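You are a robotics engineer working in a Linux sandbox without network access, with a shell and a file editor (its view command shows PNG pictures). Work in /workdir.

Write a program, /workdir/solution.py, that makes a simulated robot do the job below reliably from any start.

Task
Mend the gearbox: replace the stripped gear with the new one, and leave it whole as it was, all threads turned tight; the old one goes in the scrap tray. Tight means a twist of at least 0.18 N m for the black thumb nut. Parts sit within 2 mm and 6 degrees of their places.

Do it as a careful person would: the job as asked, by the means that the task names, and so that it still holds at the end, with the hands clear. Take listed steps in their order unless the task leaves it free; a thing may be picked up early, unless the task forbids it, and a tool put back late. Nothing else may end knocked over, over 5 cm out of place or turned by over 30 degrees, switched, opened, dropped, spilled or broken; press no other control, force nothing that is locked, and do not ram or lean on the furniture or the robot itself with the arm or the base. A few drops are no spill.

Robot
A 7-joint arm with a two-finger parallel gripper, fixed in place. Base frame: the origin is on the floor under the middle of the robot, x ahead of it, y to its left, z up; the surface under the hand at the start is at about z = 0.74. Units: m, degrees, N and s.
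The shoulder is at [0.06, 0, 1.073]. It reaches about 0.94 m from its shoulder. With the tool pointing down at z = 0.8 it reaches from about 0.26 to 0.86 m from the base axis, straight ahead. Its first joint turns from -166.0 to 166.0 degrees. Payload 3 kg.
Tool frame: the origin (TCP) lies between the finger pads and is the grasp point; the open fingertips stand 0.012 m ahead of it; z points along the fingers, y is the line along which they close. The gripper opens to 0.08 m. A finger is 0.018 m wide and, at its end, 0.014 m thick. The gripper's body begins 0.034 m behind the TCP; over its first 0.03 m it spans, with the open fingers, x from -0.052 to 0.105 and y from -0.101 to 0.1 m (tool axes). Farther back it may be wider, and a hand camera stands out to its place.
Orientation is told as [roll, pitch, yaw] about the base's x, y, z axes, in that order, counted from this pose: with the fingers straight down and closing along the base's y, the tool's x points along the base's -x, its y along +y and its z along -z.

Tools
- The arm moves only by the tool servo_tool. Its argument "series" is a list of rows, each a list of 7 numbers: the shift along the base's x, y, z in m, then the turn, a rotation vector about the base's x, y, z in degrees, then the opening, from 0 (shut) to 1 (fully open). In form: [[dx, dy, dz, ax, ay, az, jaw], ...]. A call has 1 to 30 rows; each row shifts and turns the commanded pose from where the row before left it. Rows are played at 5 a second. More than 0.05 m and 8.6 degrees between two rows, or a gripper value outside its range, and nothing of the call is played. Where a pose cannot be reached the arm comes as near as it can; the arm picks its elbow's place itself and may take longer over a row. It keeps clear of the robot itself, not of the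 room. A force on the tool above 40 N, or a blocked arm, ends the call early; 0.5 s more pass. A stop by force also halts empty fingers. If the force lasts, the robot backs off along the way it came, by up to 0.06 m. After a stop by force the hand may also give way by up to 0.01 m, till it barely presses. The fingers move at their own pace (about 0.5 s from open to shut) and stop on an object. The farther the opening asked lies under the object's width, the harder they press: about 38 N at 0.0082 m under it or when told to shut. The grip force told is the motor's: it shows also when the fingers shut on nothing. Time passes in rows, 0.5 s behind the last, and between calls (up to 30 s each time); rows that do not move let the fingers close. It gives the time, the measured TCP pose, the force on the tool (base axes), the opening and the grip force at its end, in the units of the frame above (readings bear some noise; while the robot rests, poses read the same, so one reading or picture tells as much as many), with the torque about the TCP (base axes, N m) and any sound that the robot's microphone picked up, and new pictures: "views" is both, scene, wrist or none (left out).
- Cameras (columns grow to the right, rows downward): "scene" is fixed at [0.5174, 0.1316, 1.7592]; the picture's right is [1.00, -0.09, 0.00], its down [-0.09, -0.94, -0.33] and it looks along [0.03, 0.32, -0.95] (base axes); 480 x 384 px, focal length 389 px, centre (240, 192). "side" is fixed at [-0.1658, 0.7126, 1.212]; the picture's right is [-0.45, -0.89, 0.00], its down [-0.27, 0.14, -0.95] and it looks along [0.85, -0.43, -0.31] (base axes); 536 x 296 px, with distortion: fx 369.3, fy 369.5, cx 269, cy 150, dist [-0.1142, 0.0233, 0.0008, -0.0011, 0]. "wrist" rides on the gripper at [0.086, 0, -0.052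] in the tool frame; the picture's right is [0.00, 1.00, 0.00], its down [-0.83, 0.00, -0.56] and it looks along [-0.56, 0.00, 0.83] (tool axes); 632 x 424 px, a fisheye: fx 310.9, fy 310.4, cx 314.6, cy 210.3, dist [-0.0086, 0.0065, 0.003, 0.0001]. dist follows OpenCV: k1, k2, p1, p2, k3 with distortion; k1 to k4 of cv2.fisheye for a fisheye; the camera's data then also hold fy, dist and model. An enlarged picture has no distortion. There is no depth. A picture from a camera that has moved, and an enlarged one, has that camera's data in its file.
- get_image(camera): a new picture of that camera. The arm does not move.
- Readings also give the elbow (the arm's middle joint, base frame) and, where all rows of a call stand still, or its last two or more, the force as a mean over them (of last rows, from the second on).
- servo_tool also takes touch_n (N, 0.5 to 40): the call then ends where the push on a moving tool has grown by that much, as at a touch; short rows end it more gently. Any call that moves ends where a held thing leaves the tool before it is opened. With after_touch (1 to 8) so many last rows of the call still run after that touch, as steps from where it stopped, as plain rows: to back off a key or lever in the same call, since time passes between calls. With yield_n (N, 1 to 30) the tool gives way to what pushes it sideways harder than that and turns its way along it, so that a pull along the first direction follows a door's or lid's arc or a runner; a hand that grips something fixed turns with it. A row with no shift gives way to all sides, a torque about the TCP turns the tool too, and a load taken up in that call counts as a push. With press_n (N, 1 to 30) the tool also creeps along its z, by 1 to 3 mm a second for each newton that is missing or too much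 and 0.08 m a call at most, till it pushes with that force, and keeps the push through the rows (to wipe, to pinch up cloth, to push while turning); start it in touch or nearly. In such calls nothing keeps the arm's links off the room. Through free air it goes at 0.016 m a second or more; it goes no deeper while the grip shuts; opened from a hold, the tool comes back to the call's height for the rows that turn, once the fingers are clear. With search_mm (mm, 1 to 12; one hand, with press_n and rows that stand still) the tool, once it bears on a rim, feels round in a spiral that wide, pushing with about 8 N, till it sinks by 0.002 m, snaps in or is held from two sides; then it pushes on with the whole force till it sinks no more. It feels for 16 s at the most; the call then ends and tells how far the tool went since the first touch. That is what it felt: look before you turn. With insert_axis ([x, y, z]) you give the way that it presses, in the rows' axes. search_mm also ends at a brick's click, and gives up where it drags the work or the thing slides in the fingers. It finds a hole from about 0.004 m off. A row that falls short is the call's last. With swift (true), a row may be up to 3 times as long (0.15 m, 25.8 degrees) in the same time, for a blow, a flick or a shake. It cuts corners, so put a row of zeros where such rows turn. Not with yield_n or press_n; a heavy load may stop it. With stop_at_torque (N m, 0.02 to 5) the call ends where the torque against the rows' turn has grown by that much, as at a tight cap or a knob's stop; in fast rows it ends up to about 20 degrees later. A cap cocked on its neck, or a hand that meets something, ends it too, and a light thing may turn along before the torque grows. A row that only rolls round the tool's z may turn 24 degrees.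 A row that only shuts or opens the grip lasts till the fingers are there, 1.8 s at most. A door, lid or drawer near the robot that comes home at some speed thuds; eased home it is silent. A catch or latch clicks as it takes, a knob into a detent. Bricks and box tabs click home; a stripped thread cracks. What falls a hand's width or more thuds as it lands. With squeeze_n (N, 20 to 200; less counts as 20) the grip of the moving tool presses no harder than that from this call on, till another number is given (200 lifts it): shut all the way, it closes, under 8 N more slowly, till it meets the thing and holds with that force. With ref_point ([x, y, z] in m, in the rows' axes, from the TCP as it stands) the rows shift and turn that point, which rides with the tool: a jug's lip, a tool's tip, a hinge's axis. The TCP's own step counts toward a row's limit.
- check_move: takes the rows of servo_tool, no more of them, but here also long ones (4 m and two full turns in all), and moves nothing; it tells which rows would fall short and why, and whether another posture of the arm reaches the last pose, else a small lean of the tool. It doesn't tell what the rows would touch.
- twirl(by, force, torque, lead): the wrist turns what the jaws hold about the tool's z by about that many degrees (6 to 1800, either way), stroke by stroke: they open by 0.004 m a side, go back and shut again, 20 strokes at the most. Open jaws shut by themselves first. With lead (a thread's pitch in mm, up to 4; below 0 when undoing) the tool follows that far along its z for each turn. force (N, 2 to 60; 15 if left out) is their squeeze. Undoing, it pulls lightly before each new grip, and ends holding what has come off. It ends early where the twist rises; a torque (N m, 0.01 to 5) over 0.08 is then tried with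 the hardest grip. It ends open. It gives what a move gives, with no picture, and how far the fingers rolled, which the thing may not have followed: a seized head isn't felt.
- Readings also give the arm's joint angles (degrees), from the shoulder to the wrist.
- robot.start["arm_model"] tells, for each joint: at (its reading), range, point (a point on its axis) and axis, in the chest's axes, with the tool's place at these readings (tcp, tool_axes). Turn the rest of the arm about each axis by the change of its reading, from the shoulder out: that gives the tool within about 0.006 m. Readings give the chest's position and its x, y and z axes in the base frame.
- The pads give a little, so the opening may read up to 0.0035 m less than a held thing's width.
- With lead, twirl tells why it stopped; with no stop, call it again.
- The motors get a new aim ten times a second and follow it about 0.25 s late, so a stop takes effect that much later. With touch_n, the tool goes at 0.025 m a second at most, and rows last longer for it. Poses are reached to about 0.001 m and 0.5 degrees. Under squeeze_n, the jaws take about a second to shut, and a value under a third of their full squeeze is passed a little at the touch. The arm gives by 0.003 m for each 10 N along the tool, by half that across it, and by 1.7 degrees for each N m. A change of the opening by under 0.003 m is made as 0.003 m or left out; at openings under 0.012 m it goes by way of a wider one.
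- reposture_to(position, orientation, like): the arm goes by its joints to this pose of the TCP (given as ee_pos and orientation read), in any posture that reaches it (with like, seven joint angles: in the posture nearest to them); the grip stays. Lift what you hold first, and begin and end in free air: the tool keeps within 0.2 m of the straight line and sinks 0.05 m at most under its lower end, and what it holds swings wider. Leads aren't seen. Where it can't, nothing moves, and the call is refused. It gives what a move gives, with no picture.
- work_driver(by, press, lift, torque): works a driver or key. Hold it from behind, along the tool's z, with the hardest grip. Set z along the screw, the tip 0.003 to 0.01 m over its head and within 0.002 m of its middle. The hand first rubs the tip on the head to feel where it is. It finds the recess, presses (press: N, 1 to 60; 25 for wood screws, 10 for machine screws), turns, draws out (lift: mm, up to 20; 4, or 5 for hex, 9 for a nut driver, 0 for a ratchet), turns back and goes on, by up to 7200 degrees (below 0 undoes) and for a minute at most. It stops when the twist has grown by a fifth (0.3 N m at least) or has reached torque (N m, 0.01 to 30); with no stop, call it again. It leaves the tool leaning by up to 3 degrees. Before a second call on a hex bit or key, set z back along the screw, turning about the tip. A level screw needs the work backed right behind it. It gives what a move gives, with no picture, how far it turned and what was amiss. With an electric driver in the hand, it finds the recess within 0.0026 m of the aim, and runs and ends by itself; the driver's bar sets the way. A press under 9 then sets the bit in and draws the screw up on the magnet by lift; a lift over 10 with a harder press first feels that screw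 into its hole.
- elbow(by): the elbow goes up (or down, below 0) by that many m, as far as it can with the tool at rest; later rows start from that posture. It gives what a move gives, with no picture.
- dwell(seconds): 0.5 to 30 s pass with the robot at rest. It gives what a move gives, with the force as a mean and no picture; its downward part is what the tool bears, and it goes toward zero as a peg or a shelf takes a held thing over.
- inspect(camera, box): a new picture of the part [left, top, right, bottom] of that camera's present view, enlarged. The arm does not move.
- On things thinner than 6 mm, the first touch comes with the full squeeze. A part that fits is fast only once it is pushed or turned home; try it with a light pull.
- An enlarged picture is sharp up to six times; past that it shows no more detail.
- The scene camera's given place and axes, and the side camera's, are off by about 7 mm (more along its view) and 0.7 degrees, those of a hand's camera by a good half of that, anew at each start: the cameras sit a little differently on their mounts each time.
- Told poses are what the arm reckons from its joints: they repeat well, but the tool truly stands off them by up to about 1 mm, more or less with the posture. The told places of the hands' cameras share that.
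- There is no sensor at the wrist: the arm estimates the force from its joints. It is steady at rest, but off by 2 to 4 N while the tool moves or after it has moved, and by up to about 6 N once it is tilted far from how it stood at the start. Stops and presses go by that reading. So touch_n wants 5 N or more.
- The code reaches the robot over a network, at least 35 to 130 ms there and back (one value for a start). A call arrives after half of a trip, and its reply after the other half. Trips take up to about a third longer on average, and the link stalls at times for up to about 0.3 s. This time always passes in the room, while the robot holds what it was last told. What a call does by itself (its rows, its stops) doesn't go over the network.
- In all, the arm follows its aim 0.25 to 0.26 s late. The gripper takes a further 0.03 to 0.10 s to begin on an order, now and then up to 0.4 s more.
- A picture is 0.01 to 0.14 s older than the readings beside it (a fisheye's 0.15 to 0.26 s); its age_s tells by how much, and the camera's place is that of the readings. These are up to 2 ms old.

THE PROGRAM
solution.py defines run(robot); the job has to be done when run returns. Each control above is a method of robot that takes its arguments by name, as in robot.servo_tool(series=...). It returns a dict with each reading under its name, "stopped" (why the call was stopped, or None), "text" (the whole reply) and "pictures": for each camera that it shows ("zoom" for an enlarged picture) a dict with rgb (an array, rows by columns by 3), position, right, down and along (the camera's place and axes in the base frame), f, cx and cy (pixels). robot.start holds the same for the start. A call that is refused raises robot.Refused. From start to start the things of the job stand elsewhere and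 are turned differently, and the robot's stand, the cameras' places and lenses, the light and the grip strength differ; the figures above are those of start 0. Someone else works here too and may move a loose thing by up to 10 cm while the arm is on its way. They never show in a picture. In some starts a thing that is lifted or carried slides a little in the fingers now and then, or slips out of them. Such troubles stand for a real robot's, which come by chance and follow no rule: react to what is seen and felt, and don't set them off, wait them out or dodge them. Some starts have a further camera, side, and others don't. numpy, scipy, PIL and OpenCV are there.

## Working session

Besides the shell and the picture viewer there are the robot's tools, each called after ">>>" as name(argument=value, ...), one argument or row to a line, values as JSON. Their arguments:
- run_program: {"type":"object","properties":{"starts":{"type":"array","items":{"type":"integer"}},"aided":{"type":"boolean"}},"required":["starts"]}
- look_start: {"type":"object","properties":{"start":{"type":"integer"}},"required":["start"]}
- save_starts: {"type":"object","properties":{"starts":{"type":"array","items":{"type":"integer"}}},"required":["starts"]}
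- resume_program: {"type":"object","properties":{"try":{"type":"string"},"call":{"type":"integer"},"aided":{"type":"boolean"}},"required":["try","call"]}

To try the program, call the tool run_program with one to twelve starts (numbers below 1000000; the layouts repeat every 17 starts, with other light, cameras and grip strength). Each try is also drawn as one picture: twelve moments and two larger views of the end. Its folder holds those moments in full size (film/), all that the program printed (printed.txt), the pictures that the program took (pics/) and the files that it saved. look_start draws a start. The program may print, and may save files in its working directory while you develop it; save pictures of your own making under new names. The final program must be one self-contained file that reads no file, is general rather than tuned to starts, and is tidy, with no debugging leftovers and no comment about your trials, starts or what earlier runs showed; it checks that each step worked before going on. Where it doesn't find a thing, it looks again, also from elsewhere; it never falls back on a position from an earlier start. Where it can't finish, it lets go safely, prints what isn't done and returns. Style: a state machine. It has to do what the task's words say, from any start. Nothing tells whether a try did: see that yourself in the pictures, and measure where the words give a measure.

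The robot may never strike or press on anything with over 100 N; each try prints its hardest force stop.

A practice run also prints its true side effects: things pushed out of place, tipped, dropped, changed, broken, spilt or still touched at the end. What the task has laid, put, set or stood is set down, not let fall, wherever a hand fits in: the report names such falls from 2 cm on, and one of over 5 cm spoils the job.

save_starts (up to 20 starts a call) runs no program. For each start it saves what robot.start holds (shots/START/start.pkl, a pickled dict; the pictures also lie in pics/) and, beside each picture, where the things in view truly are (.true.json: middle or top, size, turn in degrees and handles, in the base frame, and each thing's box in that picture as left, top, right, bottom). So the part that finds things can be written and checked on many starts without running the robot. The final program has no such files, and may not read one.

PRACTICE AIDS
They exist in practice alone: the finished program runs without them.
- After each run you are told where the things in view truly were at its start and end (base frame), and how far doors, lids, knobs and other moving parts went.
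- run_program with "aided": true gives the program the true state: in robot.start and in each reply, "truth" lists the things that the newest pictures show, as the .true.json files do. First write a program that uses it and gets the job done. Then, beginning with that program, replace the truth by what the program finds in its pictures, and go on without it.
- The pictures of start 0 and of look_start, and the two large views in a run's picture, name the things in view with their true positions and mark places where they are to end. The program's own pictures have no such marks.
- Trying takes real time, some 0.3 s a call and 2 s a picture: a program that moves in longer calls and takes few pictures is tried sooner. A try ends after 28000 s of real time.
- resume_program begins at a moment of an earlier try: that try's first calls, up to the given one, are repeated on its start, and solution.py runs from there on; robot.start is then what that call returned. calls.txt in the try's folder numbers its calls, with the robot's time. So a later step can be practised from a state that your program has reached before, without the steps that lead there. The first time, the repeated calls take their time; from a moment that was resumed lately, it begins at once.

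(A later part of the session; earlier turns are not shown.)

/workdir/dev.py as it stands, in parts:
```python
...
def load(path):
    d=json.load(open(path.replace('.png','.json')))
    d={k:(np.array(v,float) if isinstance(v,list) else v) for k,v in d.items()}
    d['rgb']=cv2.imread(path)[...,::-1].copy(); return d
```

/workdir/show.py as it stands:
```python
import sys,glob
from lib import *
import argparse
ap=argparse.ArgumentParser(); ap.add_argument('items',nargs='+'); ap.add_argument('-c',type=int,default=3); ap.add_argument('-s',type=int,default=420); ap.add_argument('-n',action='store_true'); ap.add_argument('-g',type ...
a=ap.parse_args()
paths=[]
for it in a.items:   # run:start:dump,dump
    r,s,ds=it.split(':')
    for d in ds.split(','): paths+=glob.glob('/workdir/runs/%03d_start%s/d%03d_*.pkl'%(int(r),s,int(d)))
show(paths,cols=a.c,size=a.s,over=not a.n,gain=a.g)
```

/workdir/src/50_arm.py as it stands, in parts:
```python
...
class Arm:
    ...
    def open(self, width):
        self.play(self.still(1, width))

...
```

```bash
cd /workdir; grep -c leant runs/035_start*/log.txt; grep -n "met something" runs/035_start0/log.txt | head -3; n=$(grep -n "met something" runs/035_start0/log.txt | head -1 | cut -d: -f1); sed -n "$((n-48)),$((n+45))p" runs/035_start0/log.txt | cut -c1-200
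```

```text
runs/035_start0/log.txt:0
runs/035_start1/log.txt:0
runs/035_start11/log.txt:0
runs/035_start12/log.txt:0
runs/035_start13/log.txt:0
runs/035_start15/log.txt:0
runs/035_start4/log.txt:0
runs/035_start7/log.txt:0
552:   # SETBACK the fingers met something over the spacer
587:   # SETBACK the fingers met something over the spacer
656:   # SETBACK the fingers met something over the spacer
   @ dump 32 examine
   # found spacer on the bench
   # STATE choose spacer
296 elbow {'by': 0.15} 905.3 [0.6444, 0.3895, 0.8412] [0.1, 0.0, -156.3] F [-1.0, -0.1, 1.4] Mz -0.01 w 0.08 0.0 j 20 16 -161 e1.24 out of reach, approached as far as the arm can: row 1
   # STATE fetch spacer
   # plan [ 0.0668 -0.0633 -0.0337] roll -20.102 lean 27.0 span 0.013 over 0.0 crowd 24.813 cost 39.157
297 servo {'n': 27} 913.9 [0.6407, 0.3866, 0.8008] [0.1, -27.2, 53.9] F [-1.3, 0.03, 1.41] Mz 0.03 w 0.046 0.0 j 29 7 -56 e1.25 
298 inspect {'camera': 'wrist', 'box': [254, 122, 382, 250]}
   # look spacer [-0.0499 -0.1955  0.    ] [0.6429 0.3897 0.7395] 0.863
   @ dump 33 look
   # plan [ 0.0669 -0.0635 -0.0337] roll -20.102 lean 27.0 span 0.013 over 0.0 crowd 24.813 cost 39.157
   # STATE drag_clear spacer
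   # plan [ 0.0641 -0.0655 -0.0308] roll -169.914 lean 30.0 span -0.012 over 0.0 crowd 10.12 cost 19.326
299 servo {'n': 30} 924.7 [0.6378, 0.3869, 0.789] [-0.1, 29.9, -155.9] F [-1.03, 0.52, 0.56] Mz -0.07 w 0.0 10.4 j 36 -7 -130 e1.24 
300 servo {'touch_n': 6.0, 'n': 19} 928.3 [0.6381, 0.3873, 0.7633] [0.0, 29.9, -155.9] F [-1.0, 1.3, 0.8] Mz 0.11 w 0.0 9.9 j 38 -9 -129 e1.22 stopped in row 15: TOUCH
301 servo {'n': 1} 929.1 [0.6382, 0.3873, 0.7632] [-0.1, 30.0, -156.0] F [-1.5, 0.7, 3.9] Mz 0.11 w 0.0 10.3 j 38 -10 -129 e1.22 
302 servo {'touch_n': 15.0, 'n': 13} 932.3 [0.6379, 0.3478, 0.7615] [-0.1, 29.9, -155.9] F [-0.7, 1.2, 1.2] Mz -0.05 w 0.0 9.5 j 36 -12 -129 e1.23 
   # drag [-0. -1.  0.] [-0.7  1.2  1.2]
303 servo {'n': 3} 933.7 [0.638, 0.3479, 0.7918] [0.0, 29.9, -156.0] F [0.2, 0.3, 2.5] Mz 0.0 w 0.0 9.9 j 33 -8 -130 e1.25 
   # STATE choose spacer
   # STATE search spacer
304 servo {'n': 3} 935.0 [0.6374, 0.3471, 0.8793] [0.0, 29.8, -156.0] F [-0.6, -0.3, 0.8] Mz 0.08 w 0.0 9.7 j 22 4 -136 e1.30 
305 servo {'n': 28} 941.8 [0.5178, 0.3152, 1.0193] [0.1, -0.1, 45.2] F [-0.13, 0.02, 0.53] Mz 0.19 w 0.08 0.1 j 40 -6 -11 e1.38 
306 get_image {'camera': 'wrist'}
307 servo {'n': 15} 946.2 [0.6584, 0.4572, 1.0197] [0.1, -0.1, 45.2] F [-0.47, 0.0, 1.34] Mz 0.15 w 0.08 0.1 j 41 -7 -10 e1.25 
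308 get_image {'camera': 'wrist'}
   @ dump 34 chart
309 servo {'n': 15} 952.9 [0.6449, 0.3865, 0.841] [0.0, 0.1, -36.5] F [-0.07, 0.11, 1.23] Mz 0.17 w 0.08 0.1 j 49 -19 59 e1.24 
310 inspect {'camera': 'wrist', 'box': [206, 101, 430, 325]}
311 servo {'n': 20} 958.7 [0.6447, 0.3866, 0.8415] [0.0, 0.1, 83.2] F [0.07, 0.24, 0.86] Mz 0.18 w 0.08 0.1 j 31 2 -48 e1.25 
312 inspect {'camera': 'wrist', 'box': [206, 104, 428, 326]}
313 servo {'n': 19} 964.2 [0.6449, 0.3867, 0.8415] [0.3, 0.2, -156.8] F [0.08, 0.56, 0.77] Mz -0.06 w 0.08 0.0 j 14 23 -157 e1.24 
314 inspect {'camera': 'wrist', 'box': [204, 102, 426, 324]}
   # examine spacer [ 0.0695 -0.0603 -0.05  ] [ 0.0684 -0.0609 -0.045 ] tilt 1.519 0.946
   @ dump 35 examine
   # found spacer on the bench
   # STATE choose spacer
315 elbow {'by': 0.15} 995.5 [0.6447, 0.3867, 0.8415] [0.2, 0.1, -156.7] F [0.6, -0.7, 0.1] Mz 0.11 w 0.08 0.1 j 21 14 -161 e1.25 out of reach, approached as far as the arm can: row 1
   # STATE fetch spacer
   # plan [ 0.0689 -0.0645 -0.0337] roll -20.102 lean 27.0 span 0.013 over 0.0 crowd 24.813 cost 39.158
316 servo {'n': 27} 1003.7 [0.6415, 0.3837, 0.8005] [0.1, -26.9, 53.6] F [0.45, 0.49, 1.25] Mz 0.13 w 0.0448 0.0 j 29 6 -56 e1.25 
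317 inspect {'camera': 'wrist', 'box': [255, 124, 383, 252]}
   # look spacer [ 0.342  -0.2337  0.    ] [0.644  0.3873 0.7395] 0.877
   @ dump 36 look
   # plan [ 0.0693 -0.0644 -0.0337] roll -20.102 lean 27.0 span 0.013 over 0.0 crowd 24.813 cost 39.158
318 servo {'n': 5} 1008.4 [0.6414, 0.3838, 0.7924] [0.1, -27.0, 53.6] F [0.1, 0.65, 0.73] Mz 0.06 w 0.0256 0.1 j 30 6 -58 e1.24 
319 servo {'n': 3} 1009.6 [0.6414, 0.3838, 0.7924] [0.1, -26.9, 53.6] F [-0.09, 1.24, 0.48] Mz 0.05 w 0.0256 0.0 j 30 6 -58 e1.24 
320 servo {'touch_n': 8.0, 'n': 18} 1013.7 [0.6412, 0.3838, 0.76] [0.0, -26.9, 53.6] F [-1.4, -1.0, 1.8] Mz 0.02 w 0.0256 0.1 j 28 8 -60 e1.22 stopped in row 17: TOUCH
   # SETBACK the fingers met something over the spacer
   # STATE recover spacer
321 servo {'n': 3} 1015.0 [0.6414, 0.3842, 0.7602] [0.1, -27.0, 53.7] F [-0.13, -0.26, 1.35] Mz 0.03 w 0.0256 0.0 j 28 8 -60 e1.22 
322 servo {'n': 1} 1016.0 [0.6413, 0.3839, 0.7604] [0.0, -27.0, 53.7] F [-1.12, 0.81, 2.47] Mz 0.08 w 0.0336 0.1 j 28 8 -60 e1.22 
323 servo {'n': 3} 1017.2 [0.6412, 0.3838, 0.7901] [0.0, -27.0, 53.7] F [0.4, 1.2, 1.8] Mz -0.26 w 0.0336 0.0 j 29 7 -58 e1.24 
   # STATE resume spacer
   # STATE choose spacer
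   # STATE search spacer
324 servo {'n': 3} 1018.5 [0.6409, 0.3837, 0.8792] [0.1, -26.9, 53.6] F [-0.5, 0.5, 0.9] Mz -0.16 w 0.0336 0.1 j 34 0 -51 e1.29 
325 servo {'n': 14} 1022.4 [0.5186, 0.3159, 1.0198] [0.2, -0.1, 45.2] F [-0.33, 0.69, 0.63] Mz 0.12 w 0.08 0.1 j 51 -17 -12 e1.38 
326 get_image {'camera': 'wrist'}
327 servo {'n': 15} 1026.8 [0.6592, 0.4579, 1.019] [0.2, -0.1, 45.2] F [-0.69, 0.13, 1.77] Mz -0.04 w 0.08 0.1 j 46 -15 -12 e1.25 
328 get_image {'camera': 'wrist'}
   @ dump 37 chart
329 servo {'n': 15} 1033.8 [0.6453, 0.387, 0.8408] [0.0, -0.1, -36.9] F [0.35, -0.18, 1.85] Mz 0.21 w 0.08 0.0 j 55 -26 56 e1.24 
330 inspect {'camera': 'wrist', 'box': [205, 101, 429, 325]}
331 servo {'n': 20} 1039.6 [0.6452, 0.3872, 0.8413] [0.0, -0.1, 83.4] F [-0.45, 0.67, 1.69] Mz 0.05 w 0.08 0.1 j 38 -5 -52 e1.25 
332 inspect {'camera': 'wrist', 'box': [206, 101, 430, 325]}
333 servo {'n': 20} 1045.3 [0.6449, 0.3877, 0.8412] [0.3, -0.2, -156.8] F [-0.02, 1.24, -0.19] Mz 0.13 w 0.08 0.0 j 20 15 -161 e1.24 
334 inspect {'camera': 'wrist', 'box': [205, 101, 429, 325]}
   # examine spacer [ 0.0695 -0.0603 -0.05  ] [ 0.0685 -0.061  -0.0451] tilt 1.174 0.946
   @ dump 38 examine
   # found spacer on the bench
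   # STATE choose spacer
335 elbow {'by': 0.15} 1076.4 [0.6449, 0.3877, 0.8413] [0.3, -0.2, -156.8] F [0.0, 1.7, -0.6] Mz 0.13 w 0.08 0.1 j 20 15 -161 e1.24 out of reach, approached as far as the arm can: row 1
   # STATE fetch spacer
   # plan [ 0.067  -0.0647 -0.0336] roll -169.943 lean 30.0 span 0.013 over 0.0 crowd 33.5 cost 48.705
336 servo {'n': 8} 1081.0 [0.6404, 0.3857, 0.8009] [0.2, 30.0, -156.7] F [0.06, 0.21, 1.43] Mz 0.11 w 0.0456 0.1 j 37 -8 -136 e1.25 
337 inspect {'camera': 'wrist', 'box': [263, 225, 369, 331]}
   # look spacer [-0.517  -0.4636  0.    ] [0.6431 0.387  0.7395] 0.789
   @ dump 39 look
   # plan [ 0.067  -0.0654 -0.0336] roll -169.943 lean 30.0 span 0.013 over 0.0 crowd 33.5 cost 48.705
338 servo {'n': 5} 1085.5 [0.6392, 0.3851, 0.7891] [0.2, 29.9, -156.7] F [0.88, 0.42, 0.64] Mz 0.04 w 0.0256 0.1 j 38 -9 -135 e1.24 
339 servo {'n': 3} 1086.8 [0.6392, 0.3851, 0.7892] [0.2, 29.9, -156.7] F [1.06, 0.53, 0.73] Mz 0.04 w 0.0256 0.1 j 38 -9 -135 e1.24 
340 servo {'touch_n': 8.0, 'n': 16} 1090.2 [0.6391, 0.3855, 0.7627] [-0.1, 30.0, -156.7] F [-1.1, -0.7, 2.3] Mz 0.12 w 0.0256 0.1 j 39 -11 -133 e1.22 stopped in row 14: TOUCH
   # SETBACK the fingers met something over the spacer
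   # STATE recover spacer
341 servo {'n': 3} 1091.5 [0.6398, 0.3855, 0.7631] [-0.1, 30.0, -156.7] F [-1.6, 0.34, 1.76] Mz -0.06 w 0.0256 0.0 j 39 -11 -133 e1.22 
342 servo {'n': 1} 1092.7 [0.6395, 0.3854, 0.7638] [-0.2, 30.0, -156.7] F [-0.94, -1.04, 2.46] Mz 0.27 w 0.0336 0.0 j 39 -10 -133 e1.22 
343 servo {'n': 3} 1094.0 [0.6391, 0.3858, 0.7928] [-0.1, 30.0, -156.7] F [0.1, 0.3, 0.9] Mz -0.04 w 0.0336 0.0 j 38 -9 -134 e1.24 
   # STATE resume spacer
   # STATE choose spacer
   # STATE search spacer
344 servo {'n': 3} 1095.2 [0.6399, 0.3848, 0.8791] [0.0, 29.9, -156.7] F [0.0, 0.8, 1.2] Mz 0.0 w 0.0336 0.0 j 30 0 -139 e1.29 
345 servo {'n': 28} 1101.9 [0.5192, 0.3159, 1.0194] [0.2, -0.1, 45.1] F [-0.42, -0.54, 1.61] Mz 0.18 w 0.08 0.0 j 51 -17 -12 e1.38 
346 get_image {'camera': 'wrist'}
```

```bash
cd /workdir; sed -n 122,300p src/57_hand.py; cat src/55_parts.py
```

```text
    # going places

    def route(self, goal, terrain):
        """The corners of a way that keeps a carried part over the bare bench, where that is no long way round."""
        arm = self.arm
        ends = [arm.aim.origin, goal.origin]
        if self.part is None:
            return ends
        hull = self.held(self.part.hull[::2]) @ arm.aim.axes.T
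        corners = self.site.box(grid(EAST, steps(0.15, 0.15), NORTH, np.array([-0.095, 0.095])))
        corners[:, 2] = np.mean(ends, 0)[2]

        def cost(way):
            length = length_along(way)[-1]
            points = spread_along(way, int(length / 0.01) + 1)
            beyond = np.maximum(arm.distance(points) - max(0.76, *arm.distance(np.array(ends))), 0)
            return length * np.mean(1.0 + 100.0 * terrain.tops_near(points[:, None] + hull).max(1) + 200.0 * beyond)

        ways = [[ends[0], *vias, ends[1]] for count in (0, 1, 2) for vias in permutations(corners, count)]
        return min(ways, key=cost)

    def drawn_in(self, pose, terrain):
        """A pose shifted so far that it is within the arm's reach, and that the hand keeps off the walls."""
        arm = self.arm
        pose = pose.shifted(-arm.overreach(pose) * heading(arm.azimuth(pose.origin)))
        for _ in range(20):
            if not terrain.near_wall(arm.underside(pose, FULL_OPENING)):
                break
            pose = pose.shifted(0.01 * heading(bearing(self.site.box.origin - pose.origin)))
        return pose

    def travel(self, goal, jaw=None):
        """Goes to a pose as low as is safe, rising over what stands on the way."""
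        arm, terrain = self.arm, self.site.terrain()
        way = self.route(goal, terrain)
        path = arm.line_to(goal, int(np.ceil(length_along(way)[-1] / 0.02)))
        path = [Pose(origin, pose.axes) for origin, pose in zip(spread_along(way, len(path)), path)]
        path = [arm.aim] + [self.drawn_in(pose, terrain) for pose in path]
        heights = np.array([pose.origin[2] + max(0.0, self.lift_needed(pose, terrain, jaw)) for pose in path])
        index = np.arange(len(path))
        heights = np.max(heights - 0.025 * np.maximum(np.abs(index[:, None] - index) - 1, 0), 1)
        poses, last = [], arm.aim
        for pose in [Pose([*low.origin[:2], z], low.axes) for low, z in zip(path, heights)] + [goal]:
            count = int(np.ceil(np.linalg.norm(pose.origin - last.origin) / 0.035 - 1e-6))
            between = np.linspace(last.origin, pose.origin, count + 1)[1:-1]
            poses += [Pose(origin, last.axes) for origin in between] + [pose]
            last = pose
        arm.follow(poses, rest=2, jaw=jaw)

    def lift_needed(self, pose, terrain, jaw=None):
        carried = [] if self.part is None else [(pose @ self.held)(self.part.hull)]
        points = np.concatenate([self.arm.underside(pose, max(self.arm.opening, jaw or 0.0))] + carried)
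        return terrain.lift_needed(points, CARRY_HEIGHT)

    def hover(self, pose, height, jaw=None):
        """Goes to at least a height over a pose, clear of what stands there."""
        height = max(height, self.lift_needed(pose, self.site.terrain(), jaw))
        self.travel(pose.shifted(height * UP), jaw)

    # choosing poses

    def roomiest(self, options, terrain):
        """Of (pose, span, cost) for the tool, the one within reach that leaves the hand most room."""
        arm, work_yaw = self.arm, self.work_yaw

        def plain_cost(option):
            pose, _, cost = option
            lean = 180.0 - pose.tilt
            cost += 25.0 * sum(apart(pose.origin, miss.origin) < 0.02 and np.sum(pose.axes * miss.axes) > 2.9
                               for miss in self.misses)
            return (cost + 3000.0 * arm.overreach(pose) + 0.3 * lean + 0.003 * abs(wrap(tool_yaw(pose) - work_yaw))
                    + 100.0 * (abs(arm.roll_at(pose) - ROLL_MIDDLE) > ROLL_SWING - max(0.0, lean - 15.0)))

        best, least = None, np.inf
        for cost, (pose, span, _) in sorted(zip(map(plain_cost, options), options), key=lambda pair: pair[0]):
            if cost >= least:
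                break
            cost += terrain.crowding(np.concatenate([arm.underside(pose, span + PLAY), pose(finger_points(span))]))
            if cost < least:
                best, least = (pose, span), cost
        if best is None or arm.overreach(best[0]) > 0.012:
            raise Trouble("the place is out of reach")
        note("plan", self.site.box.local(best[0].origin), "roll", arm.roll_at(best[0]), "lean", 180 - best[0].tilt, "span", best[1], "over", arm.overreach(best[0]), "crowd", terrain.crowding(arm.underside(best[0], best[1] + PLAY)), "cost", float(least))
        return best

    def proper_grip(self, part):
        """The pose and span for taking a part that stands on the bench; far out, the fingers have to lean."""
        yaws = self.arm.yaws_at(part.pose.origin) if part.is_round else [part.pose.yaw, part.pose.yaw + 180]
        options = []
        for lean, yaw in product(LEANS, yaws):
            tip = FINGERTIP * np.cos(np.radians(lean)) + 0.009 * np.sin(np.radians(abs(lean)))
            pose = tool_pose(part.pose.origin + (part.grip_height - FINGERTIP + tip) * UP, yaw, lean)
            pose = pose.shifted(-0.008 * pose.axes[:, 2] * [1, 1, 0])
            options.append((pose, part.width, 6.0 * (abs(lean) > MOST_TILT)))
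        return self.roomiest(options, self.site.terrain(without=part))

    def righting_grip(self, part):
        """The pose and span for taking a part as it lies, such that the hand can then turn it upright."""
        square_to = part.pose.axes[:, 2 if part.is_round else 0]
        yaws = [bearing(square_to), bearing(square_to) + 180, *self.arm.yaws_at(part.middle)]
        yaws = [yaw for yaw in yaws if abs(heading(yaw + 90) @ square_to) < (0.15 if part.is_round else 0.01)]
        bodies, options = part.shape.smooth.bodies, []
        for body, yaw, lean in product(bodies, yaws, LEANS[::2]):
            span = 2 * (body.radius + body.stretch[1]) * MM
            axes = turn(np.outer(RESTING_LEANS - lean, heading(yaw + 90))) @ part.pose.axes
            unrighted = np.min(part.unrighted(tilt_of(axes)) + 0.3 * np.abs(RESTING_LEANS))
            central = tool_pose(part.pose((body.low + body.high) / 2 * MM * UP), yaw, lean)
            for pose, cost in off_centre(central):
                levels = part.pose.local(pose(finger_points(span)))[:, 2] / MM
                if all(other.radius <= body.radius or levels.min() > other.high + 1 or levels.max() < other.low - 1
                       for other in bodies):
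                    options.append((pose, span, cost + unrighted))
        if part.shape in (NUT, SPACER) and abs(part.pose.tilt - 90.0) < 12.0:
            options += [(pose, part.shape.height, cost + 70.0) for side in (-90, 90)
                        for pose, cost in off_centre(tool_pose(part.middle, bearing(square_to) + side))]
        return self.roomiest(options, self.site.terrain(without=part))

    def resting_pose(self, point, yaws, terrain, upright):
        """The tool's pose that has the carried part touch a floor at a point; if asked, as upright as can be."""
        hull, options = self.held(self.part.hull), []
        for lean, yaw in product(RESTING_LEANS, yaws):
            pose = tool_pose(point, yaw, lean)
            lowest = pose(hull)[:, 2].min()
            fall = max(0.0, lowest - self.arm.underside(pose, self.span)[:, 2].min() + 1.0 * MM)
            foot = [*(pose @ self.held)(self.part.centre)[:2], lowest - fall]
            cost = upright * self.part.unrighted((pose @ self.held).tilt) + (1500.0 if fall < 0.012 else 9000.0) * fall
            options.append((pose.shifted(point - foot), self.span, cost))
        return self.roomiest(options, terrain)[0]

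    def fitting_pose(self, point):
        """The tool's pose that has the carried part upright at a point, and turned as on its seat."""
        axes = tool_pose(point, self.work_yaw).axes
        if self.tilt > 2.0 or not self.part.is_round:
            axes = turn(unit(np.cross(axes @ self.held.axes[:, 2], UP)) * self.tilt) @ axes
        if not self.part.is_round:
            axes = turn([0, 0, wrap(self.part.seat.yaw - Pose(axes=axes @ self.held.axes).yaw)]) @ axes
        return Pose(point - axes @ self.held.origin, axes)

    def free_spot(self, terrain):
        """A place on the bench, near the gearbox, with room round the carried part and for an upright hand over it."""
        part, bench = self.part, self.site.bench
        local = level_shifts(0.3, 0.01)
        spots = bench(local)
        spine = np.linspace(-1, 1, 9)[:, None] * part.bulk.stretch[0] * MM * bench.axes[:, 0]
        room = terrain.room_at(spots[:, None] + spine).min(1) - part.size[1] / 2
        cost = (np.linalg.norm(spots - part.seat.origin, axis=1) + np.linalg.norm(spots - self.pose.origin, axis=1) / 2
                + 10.0 * np.maximum((0.04 if self.proper else 0.07) - room, 0)
                + 10.0 * np.maximum(0.12 - PLATE_BODY.gap(local / MM) * MM, 0)
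                + 10.0 * np.maximum(np.abs(self.arm.distance(spots) - 0.57) - 0.15, 0))
        if self.proper and self.tilt > MOST_TILT:
            cost[np.linalg.norm(spots - part.pose.origin, axis=1) < 0.08] += 0.3
        best = [k for k in np.argsort(cost) if room[k] >= 0.012][:300]
        if not best:
            raise Trouble("there is no room on the bench")
        options = [(tool_pose(spots[k] + part.grip_height * UP, yaw), part.width, 50.0 * cost[k])
                   for k in best for yaw in self.parking_yaws(spots[k])[::2]]
        return self.roomiest(options, terrain)[0].origin - part.grip_height * UP

    def parking_yaws(self, spot):
        return self.arm.yaws_at(spot) if self.part.is_round else [self.work_yaw]

# ---------------------------------------------------------------------------------- the parts

SEATED, HELD, LOOSE, SCRAPPED = "on the gearbox", "in the hand", "on the bench", "in the tray"
ASTRAY, LOST = "lying astray", "not found"
PITCH, THREAD_LENGTH = 1.0 * MM, 6.0 * MM


def is_yellow(red, yellow, bright):
    return (yellow > 0.25) & (red > -0.08) & (red < 0.3)


def is_orange(red, yellow, bright):
    return (yellow > 0.22) & (red > 0.3)


def is_red(red, yellow, bright):
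    return (yellow < 0.22) & (red > 0.35)


def is_blue(red, yellow, bright):
    return (yellow < -0.35) & (red < -0.25)


def is_dark(red, yellow, bright):
    return (yellow < 0.0) & (yellow > -0.45) & (np.abs(red + 0.1) < 0.2) & ((bright < -0.6) | (yellow < -0.17))


def is_beige(red, yellow, bright):
    return (yellow < -0.04) & (yellow > -0.3) & (red < 0.0) & (bright > -0.6)


@dataclass(eq=False)
class Part:
    name: str
    shape: Shape
    bulk: Prism                     # the room it takes up
    colour: object                  # tells its tints from others
    width: float = 0.0              # where the fingers take it
    grip_height: float = 0.0        # the tool's height over its underside
    seat_at: tuple = (0.0, 0.0)     # along the plate and over the plate's underside, in mm
    pin_top: float = SHAFT_TOP      # the top of what it is put on, in mm over the plate's underside
    place: str = SEATED
    pose: Pose = None
    seat: Pose = None
    unscrewed: float = 0.0          # for a nut: how far its thread is undone, as a length
    tight: bool = True

    @property
    def is_round(self):
        return not any(self.bulk.stretch)

    @property
    def size(self):
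        return tuple(2 * (self.bulk.radius + stretch) * MM for stretch in self.bulk.stretch)

    @property
    def centre(self):
        return self.shape.height / 2 * UP

    @property
    def middle(self):
        return self.pose(self.centre)

    @property
    def grip_point(self):
        return self.pose.origin + self.grip_height * UP

    @cached_property
    def hull(self):
        solids = self.shape.smooth.solids
        return np.concatenate([body.rim(z, 5.0)[:, 0] for body in solids for z in (body.low, body.high)]) * MM

    @cached_property
    def core(self):
        """Points well inside the part."""
        cores = [replace(body, radius=0.65 * body.radius) for body in self.shape.solids]
        return np.concatenate([body.rim((body.low + body.high) / 2, 12.0)[:, 0] for body in cores]) * MM

    @property
    def solids(self):
        """What the part consists of, as (pose, prism)."""
        prisms = [TRAY_FLOOR, *TRAY_WALLS] if self.shape is TRAY else self.shape.smooth.solids
        return [(self.pose, prism) for prism in prisms]

    @property
    def bodies(self):
        """Upright bodies that take up the room of the part as it lies."""
        if self.pose.tilt < 8.0:
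            return self.solids
        heights = (self.pose(self.hull)[:, 2] - self.middle[2]) / MM
        return [(Pose.level(self.middle, self.pose.yaw), replace(self.bulk, low=heights.min(), high=heights.max()))]

    def toppled(self, tilt):
        """How far from upright the part is at a tilt; some parts stand as well on their heads."""
        return np.minimum(tilt, 180.0 - tilt) if self.shape in (SPACER, PLATE) else tilt

    def unrighted(self, tilt):
        """A cost for letting the part go at a tilt: it should either tip upright, or be laid as it will rest."""
        tilt, lying = self.toppled(tilt), self.shape.lying_tilt
        return 0.7 * tilt + (tilt > lying / 2 + 3.0) * (15.0 + 3.0 * np.abs(tilt - lying))

    def ways_to_lie(self, yaw):
        """Poses on a level floor, with the middle over the origin."""
        if self.is_round:
            tilts = np.arange(0.0, 91.0 if self.shape is SPACER else 181.0, 15.0)
            turns = [turn(tilt * heading(side)) for tilt in tilts
                     for side in np.linspace(0, 360, max(1, round(24 * np.sin(np.radians(tilt)))), endpoint=False)]
        else:
            turns = [turn([0, 0, yaw + half + skew]) @ turn([0, slope, 0]) @ turn([roll, 0, 0])
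                     for half, skew, slope, roll in product((0, 180), steps(10, 2.5), steps(28, 7), steps(40, 20))]
        return [Pose([*-(axes @ self.centre)[:2], -(self.hull @ axes[2]).min()], axes) for axes in turns]


def make_parts():
    nuts = [Part(f"{side} thumb nut", NUT, Prism(13.0, 0.0, 14.0), is_dark, 0.0255, 0.0145, (x, 8.0), STUD_TOP)
            for side, x in zip(("left", "right"), STUDS)]
    plate = Part("top plate", PLATE, PLATE_BODY, is_red, 0.034, 0.0135, (0.0, 0.0), STUD_TOP)
    double = Part("double gear", DOUBLE, Prism(23.0, 0.0, 29.0), is_dark, 0.0155, 0.029, (DOUBLE_SHAFT, -30.0))
    spacer = Part("spacer", SPACER, Prism(7.0, 0.0, 9.0), is_blue, 0.0135, 0.0135, (OUTPUT_SHAFT, -10.0))
    old, new = (Part(name, GEAR, Prism(26.0, 0.0, 20.0), colour, 0.0155, 0.022, (OUTPUT_SHAFT, -30.0), place=place)
                for name, colour, place in [("stripped gear", is_beige, SEATED), ("new gear", is_yellow, LOST)])
    tray = Part("scrap tray", TRAY, TRAY_BODY, is_orange, place=LOST)
    return nuts, plate, double, spacer, old, new, tray
```

```bash
cd /workdir; python3 show.py 35:0:35,36 2>&1 | tail -3; cat src/56_site.py; grep -n "BASE\|^SPACER\|PLATE_BODY" src/20_shapes.py | head
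```

```text
    d=undump(p); v=d['view']; k=size/v.rgb.shape[0]
                   ~^^^^^^^^
KeyError: 'view'


# ---------------------------------------------------------------------------------- the workplace

class Workplace:
    """What is known of the gearbox, of the bench round it and of the things on both."""

    def __init__(self):
        self.nuts, self.plate, self.double, self.spacer, self.old, self.new, self.tray = make_parts()
        self.things = [*self.nuts, self.plate, self.double, self.spacer, self.old, self.new, self.tray]
        self.box = self.bench = None
        self.chart = self.clutter = self.furniture = None

    def set_gearbox(self, box):
        self.box, self.bench = box, box.shifted(-PLATE_SEAT * UP)
        for part in self.things:
            part.pose = part.seat = box @ Pose([part.seat_at[0] * MM, 0, part.seat_at[1] * MM])

    def others(self, part):
        """The other things whose places are known."""
        return [thing for thing in self.things if thing is not part and thing.place not in (HELD, LOST)]

    @property
    def fixtures(self):
        return [(self.box, body) for body in [BOARD, BASE, *LIPS, *UPRIGHTS]]

    def terrain(self, without=None):
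        bodies = [body for thing in self.others(without) for body in thing.bodies]
        return Terrain(self.chart, self.clutter, self.fixtures + bodies)

    def solids(self, without):
        return self.fixtures + [solid for thing in self.others(without) for solid in thing.solids]

    def screens(self, part):
        """What may stand between a camera and a part."""
        return [(self.box, body) for body in UPRIGHTS] + [
            (other.pose, body) for other in self.others(part) if other.place == SEATED for body in other.shape.solids]

    # reading a chart

    def enter(self, chart):
        self.chart = chart
        self.locate()
        known = [self.covered([(thing.pose, thing.bulk)], 0.008) for thing in self.things if thing.place == LOOSE]
        self.clutter = chart.clutter(np.any([self.gearbox_cells(BOARD)] + known, 0))
        if self.furniture is None:
            self.furniture = ndimage.binary_dilation(self.clutter > 0, iterations=3)

    def covered(self, bodies, margin):
        return np.any([self.chart.covered(pose, body, margin) for pose, body in bodies], 0)

    def gearbox_cells(self, *more):
        return self.covered([(self.box, body) for body in [*SUPERSTRUCTURE, *more]], 0.005)

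    def patches(self, thing):
        """Patches of a thing's colour, with how ill their size fits it if it stands upright."""
        ignored = np.zeros_like(self.chart.seen)
        if thing.colour in (is_dark, is_beige):
            ignored = self.gearbox_cells() | self.furniture
        return [(pose, max(abs(side - size) / (0.008 + 0.2 * size) for side, size in zip(sides, thing.size)))
                for pose, *sides in self.chart.patches(thing.colour, thing.shape.height / 2, ignored)]

    def locate(self):
        """Gives each thing on the bench the patch of its colour and size nearest to where it was."""
        sought = [thing for thing in self.things if thing.place == LOOSE
                  or (thing.place == LOST and (thing is self.tray or self.furniture is None))]
        pairs = [(apart(pose.origin, thing.pose.origin) + 0.05 * misfit, thing, pose)
                 for thing in sought for pose, misfit in self.patches(thing) if misfit < 1.3]
        for thing in sought:
            thing.place = LOST
        for _, thing, pose in sorted(pairs, key=lambda pair: pair[0]):
            taken = any(apart(other.pose.origin, pose.origin) < 0.01
                        for other in sought if other.place == LOOSE and other.colour == thing.colour)
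            if thing.place == LOST and not taken:
                if thing is self.tray and self.old.place == SCRAPPED:
                    self.old.pose = self.old.pose.shifted(pose.origin - thing.pose.origin)
                thing.place, thing.pose = LOOSE, pose

    def likely_spots(self, part):
        """Where to look for a missing part: at patches of its colour, and where a chart would not show it."""
        last = Pose.level([*part.middle[:2], self.bench.origin[2]], part.pose.yaw)
        known = [other for other in self.others(part) if other is not self.tray and other.place != SEATED]
        patches = [(pose, misfit) for pose, misfit in self.patches(part) if misfit < 4.0
                   and all(other.bulk.gap(other.pose.local(pose.origin) / MM) > 2.0 for other in known)]
        patches = sorted(patches, key=lambda patch: apart(patch[0].origin, last.origin) + 0.1 * patch[1])[:4]
        hidden = [self.bench @ Pose([x, y, 0]) for x, y in product((-0.07, 0.0, 0.07), (-0.022, 0.022))]
        hidden.sort(key=lambda pose: apart(pose.origin, last.origin))
        return ([pose for pose, misfit in patches if misfit < 1.3] + [last]
                + [pose for pose, misfit in patches if misfit >= 1.3] + hidden)

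    def take_note(self, part, pose):
        """Tells from its pose where a part has got to."""
        part.pose = pose
        middle, height = part.middle, self.bench.local(pose(part.hull))[:, 2].min()
        self.clutter[self.covered(part.bodies, 0.014) & ~self.furniture] = 0.0
        level = part.toppled(pose.tilt) < 8.0
        raised = middle[2] - part.seat(part.centre)[2]
        on_pin = level and apart(middle, part.seat.origin) < 3.0 * MM
        if on_pin and part in self.nuts and 2.5 * MM < raised < THREAD_LENGTH + 3.0 * MM:
            part.place, part.tight, part.unscrewed = SEATED, False, min(raised, THREAD_LENGTH)
            part.pose = part.seat.shifted(part.unscrewed * UP)
        elif on_pin and abs(raised) <= 2.5 * MM and (part.is_round or abs(wrap(pose.yaw - part.seat.yaw)) < 5.0):
            part.place, part.pose, part.unscrewed = SEATED, part.seat, 0.0
        elif part is self.old and self.in_tray(middle):
            part.place = SCRAPPED
        elif level and height < 2.5 * MM and self.terrain(without=part).room_at(middle) > part.size[1] / 2:
            part.place, part.pose = LOOSE, Pose.level([*middle[:2], self.bench.origin[2]], pose.yaw)
        else:
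            part.place = ASTRAY

    def in_tray(self, point):
        local = self.tray.pose.local(point) / MM
        return self.tray.place == LOOSE and TRAY_BODY.gap(local) < -15.0 and local[2] < TRAY_BODY.high + 4.0

    def bar(self, spot, radius=0.02):
        """Notes that something unknown stands at a spot."""
        self.clutter[np.linalg.norm(self.chart.points - spot, axis=-1) < radius] = 0.03
131:PLATE_BODY = Prism(12.0, 0.0, 8.0, stretch=(66.0, 5.0))
133:PLATE = Shape([PLATE_BODY], SHAFT_HOLES + [bore(8.0, x, 3.6) for x in STUDS], spacing=2.0)
134:CLOSED_TOP = Shape([PLATE_BODY] + [Prism(12.6, 11.0, 22.0, x) for x in STUDS],
137:SPACER = Shape([Prism(6.8, 0.0, 8.8)], [bore(z, radius=3.15) for z in (8.9, -0.1)], spacing=0.7)
148:BOARD, BASE = Prism(1.0, -50.0, -38.0, stretch=(105.0, 48.0)), Prism(8.0, -38.0, -30.0, stretch=(84.0, 24.0))
153:SUPERSTRUCTURE = [replace(BASE, high=-22.0), Prism(17.0, -22.0, 8.0, stretch=(64.0, 0.0)),
```

View /workdir/runs/035_start0/film.png

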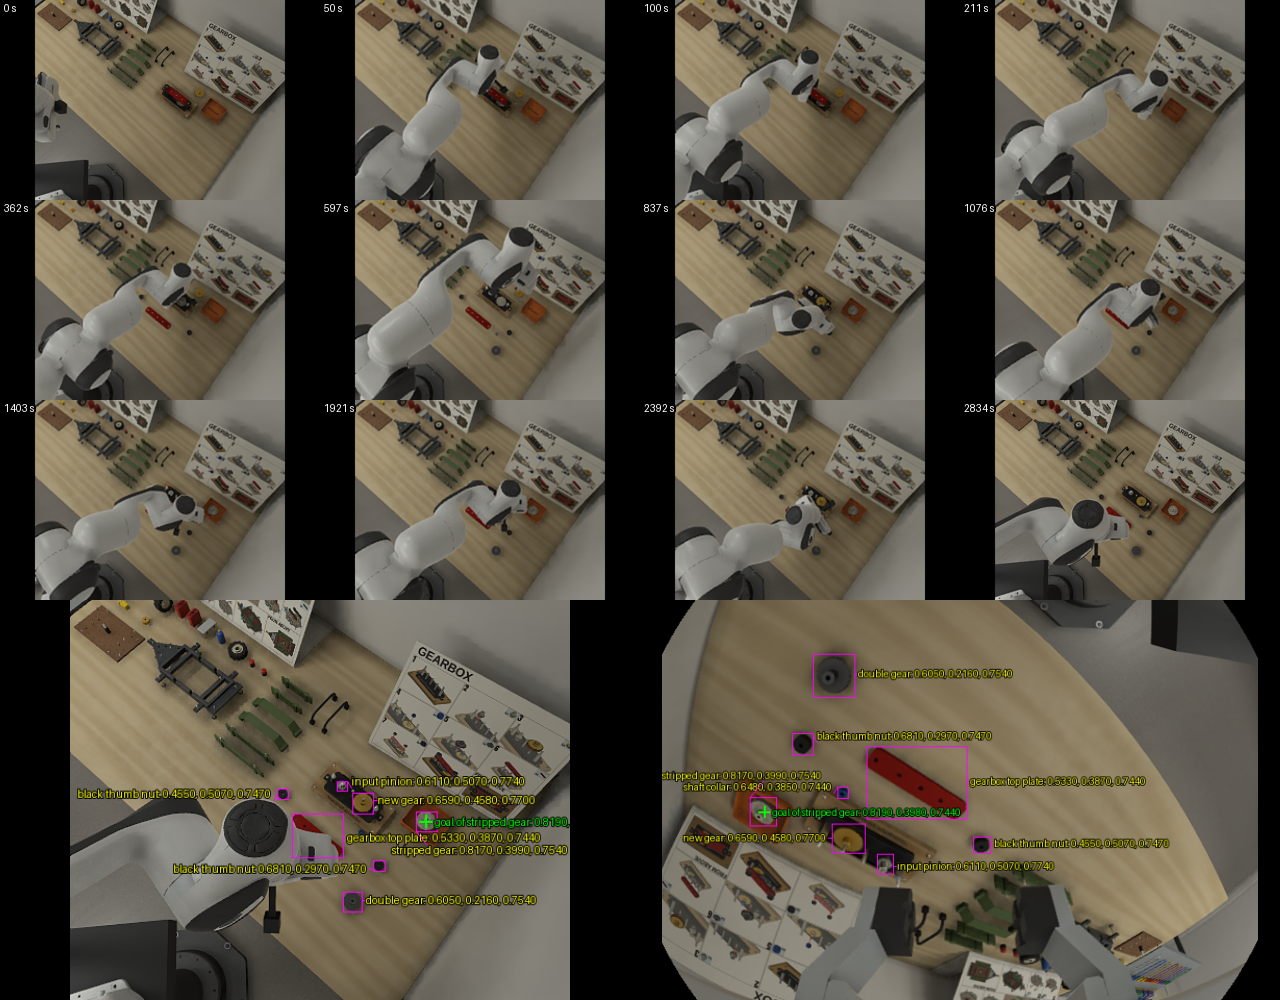

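```bash
cd /workdir; sed -n 140,158p src/20_shapes.py; sed -n '/^class Terrain/,$p' src/40_bench.py; ls runs/035_start0/pics | sed -n 1,400p | grep -n "31[0-9]" ; python3 - <<'E'
from lib import *
import cv2, numpy as np, pickle
d=pickle.load(open('/workdir/runs/035_start0/d035_examine.pkl','rb'))
print(d.keys())
ims=[cv2.imdecode(v[2],1)[...,::-1] for v in d['views']]
d=pickle.load(open('/workdir/runs/035_start0/d036_look.pkl','rb'))
ims.append(cv2.imdecode(d['view'][2],1)[...,::-1])
cv2.imwrite('/workdir/tmp/m.png',np.hstack([cv2.resize(i,(400,400)) for i in ims]))
E
```

```text
TRAY_BODY = Prism(6.0, 0.0, 22.0, stretch=(45.5, 40.5))
TRAY = Shape([], [TRAY_BODY], spacing=6.0, edgeless=[TRAY_BODY])
TRAY_FLOOR = replace(TRAY_BODY, high=4.0)
TRAY_WALLS = ([Prism(2.0, 0.0, 22.0, x=x, stretch=(0.0, 44.5)) for x in (-49.5, 49.5)]
              + [Prism(2.0, 0.0, 22.0, y=y, stretch=(49.5, 0.0)) for y in (-44.5, 44.5)])

# What stays on the gearbox all along, from the middle of its plate's underside.
SHAFT_TOP, STUD_TOP = 6.0, 18.0
BOARD, BASE = Prism(1.0, -50.0, -38.0, stretch=(105.0, 48.0)), Prism(8.0, -38.0, -30.0, stretch=(84.0, 24.0))
LIPS = [Prism(2.0, -30.0, -25.0, y=y, stretch=(70.0, 0.0)) for y in (-30.0, 30.0)]
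UPRIGHTS = ([Prism(3.0, -30.0, SHAFT_TOP, x) for x in SHAFTS] + [Prism(3.0, 0.0, STUD_TOP, x) for x in STUDS]
            + [Prism(6.0, -30.0, 0.0, x) for x in STUDS]
            + [Prism(8.0, -30.0, -1.0, PINION_SHAFT), Prism(12.0, -22.0, -14.0, PINION_SHAFT)])
SUPERSTRUCTURE = [replace(BASE, high=-22.0), Prism(17.0, -22.0, 8.0, stretch=(64.0, 0.0)),
                  *(Prism(13.0, 8.0, 22.0, x) for x in STUDS)]
class Terrain:
    """How high things stand on the bench, for keeping the hand clear of them."""

    MARGINS = (0.002, 0.008, 0.016)

    def __init__(self, chart, clutter, bodies):
        self.frame = chart.frame
        self.heights = clutter.copy()
        for pose, body in bodies:
            top = pose.origin[2] + body.high * MM - self.frame.origin[2]
            inside = body.gap(pose.local(chart.points) / MM) < 0
            self.heights[inside] = np.maximum(self.heights[inside], top)
        self.room = ndimage.distance_transform_edt(chart.seen & (self.heights == 0)) * Chart.CELL
        self.widened = [cv2.dilate(self.heights, cv2.getStructuringElement(
            cv2.MORPH_ELLIPSE, (2 * round(margin / Chart.CELL) + 1,) * 2)) for margin in self.MARGINS]

    def cells(self, points):
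        local = self.frame.local(points)
        index = np.clip(np.round((local[..., :2] - Chart.AXIS[0]) / Chart.CELL), 0, len(Chart.AXIS) - 1).astype(int)
        return (index[..., 1], index[..., 0]), local[..., 2]

    def crowding(self, points):
        """A cost that grows as points come near things, and steeply as they run into them or the bench."""
        cells, height = self.cells(points)
        depths = [np.max((tops[cells] + margin - height) * (tops[cells] > 0))
                  for tops, margin in zip(self.widened, self.MARGINS)]
        depths[0] = max(depths[0], 1.0 * MM - height.min())
        return float(np.clip(depths, 0, [1.0, 0.01, 0.01]) @ [4000.0, 600.0, 150.0])

    def tops_near(self, points):
        return self.widened[-1][self.cells(points)[0]]

    def lift_needed(self, points, least):
        """How much higher points have to be to pass over things, and at `least` so high over the bench."""
        tops = self.tops_near(points)
        floor = np.maximum(np.where(tops < WALL_HEIGHT, tops, 0.0) + 0.008, least)
        return float(np.max(floor + self.frame.origin[2] - points[:, 2]))

    def near_wall(self, points):
        return self.tops_near(points).max() >= WALL_HEIGHT

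    def room_at(self, points):
        return self.room[self.cells(points)[0]]

dict_keys(['views', 'wood', 'shape', 'spot', 'reach', 'pile', 'fit', 'box', 'screens', 'others', 'truth'])
```

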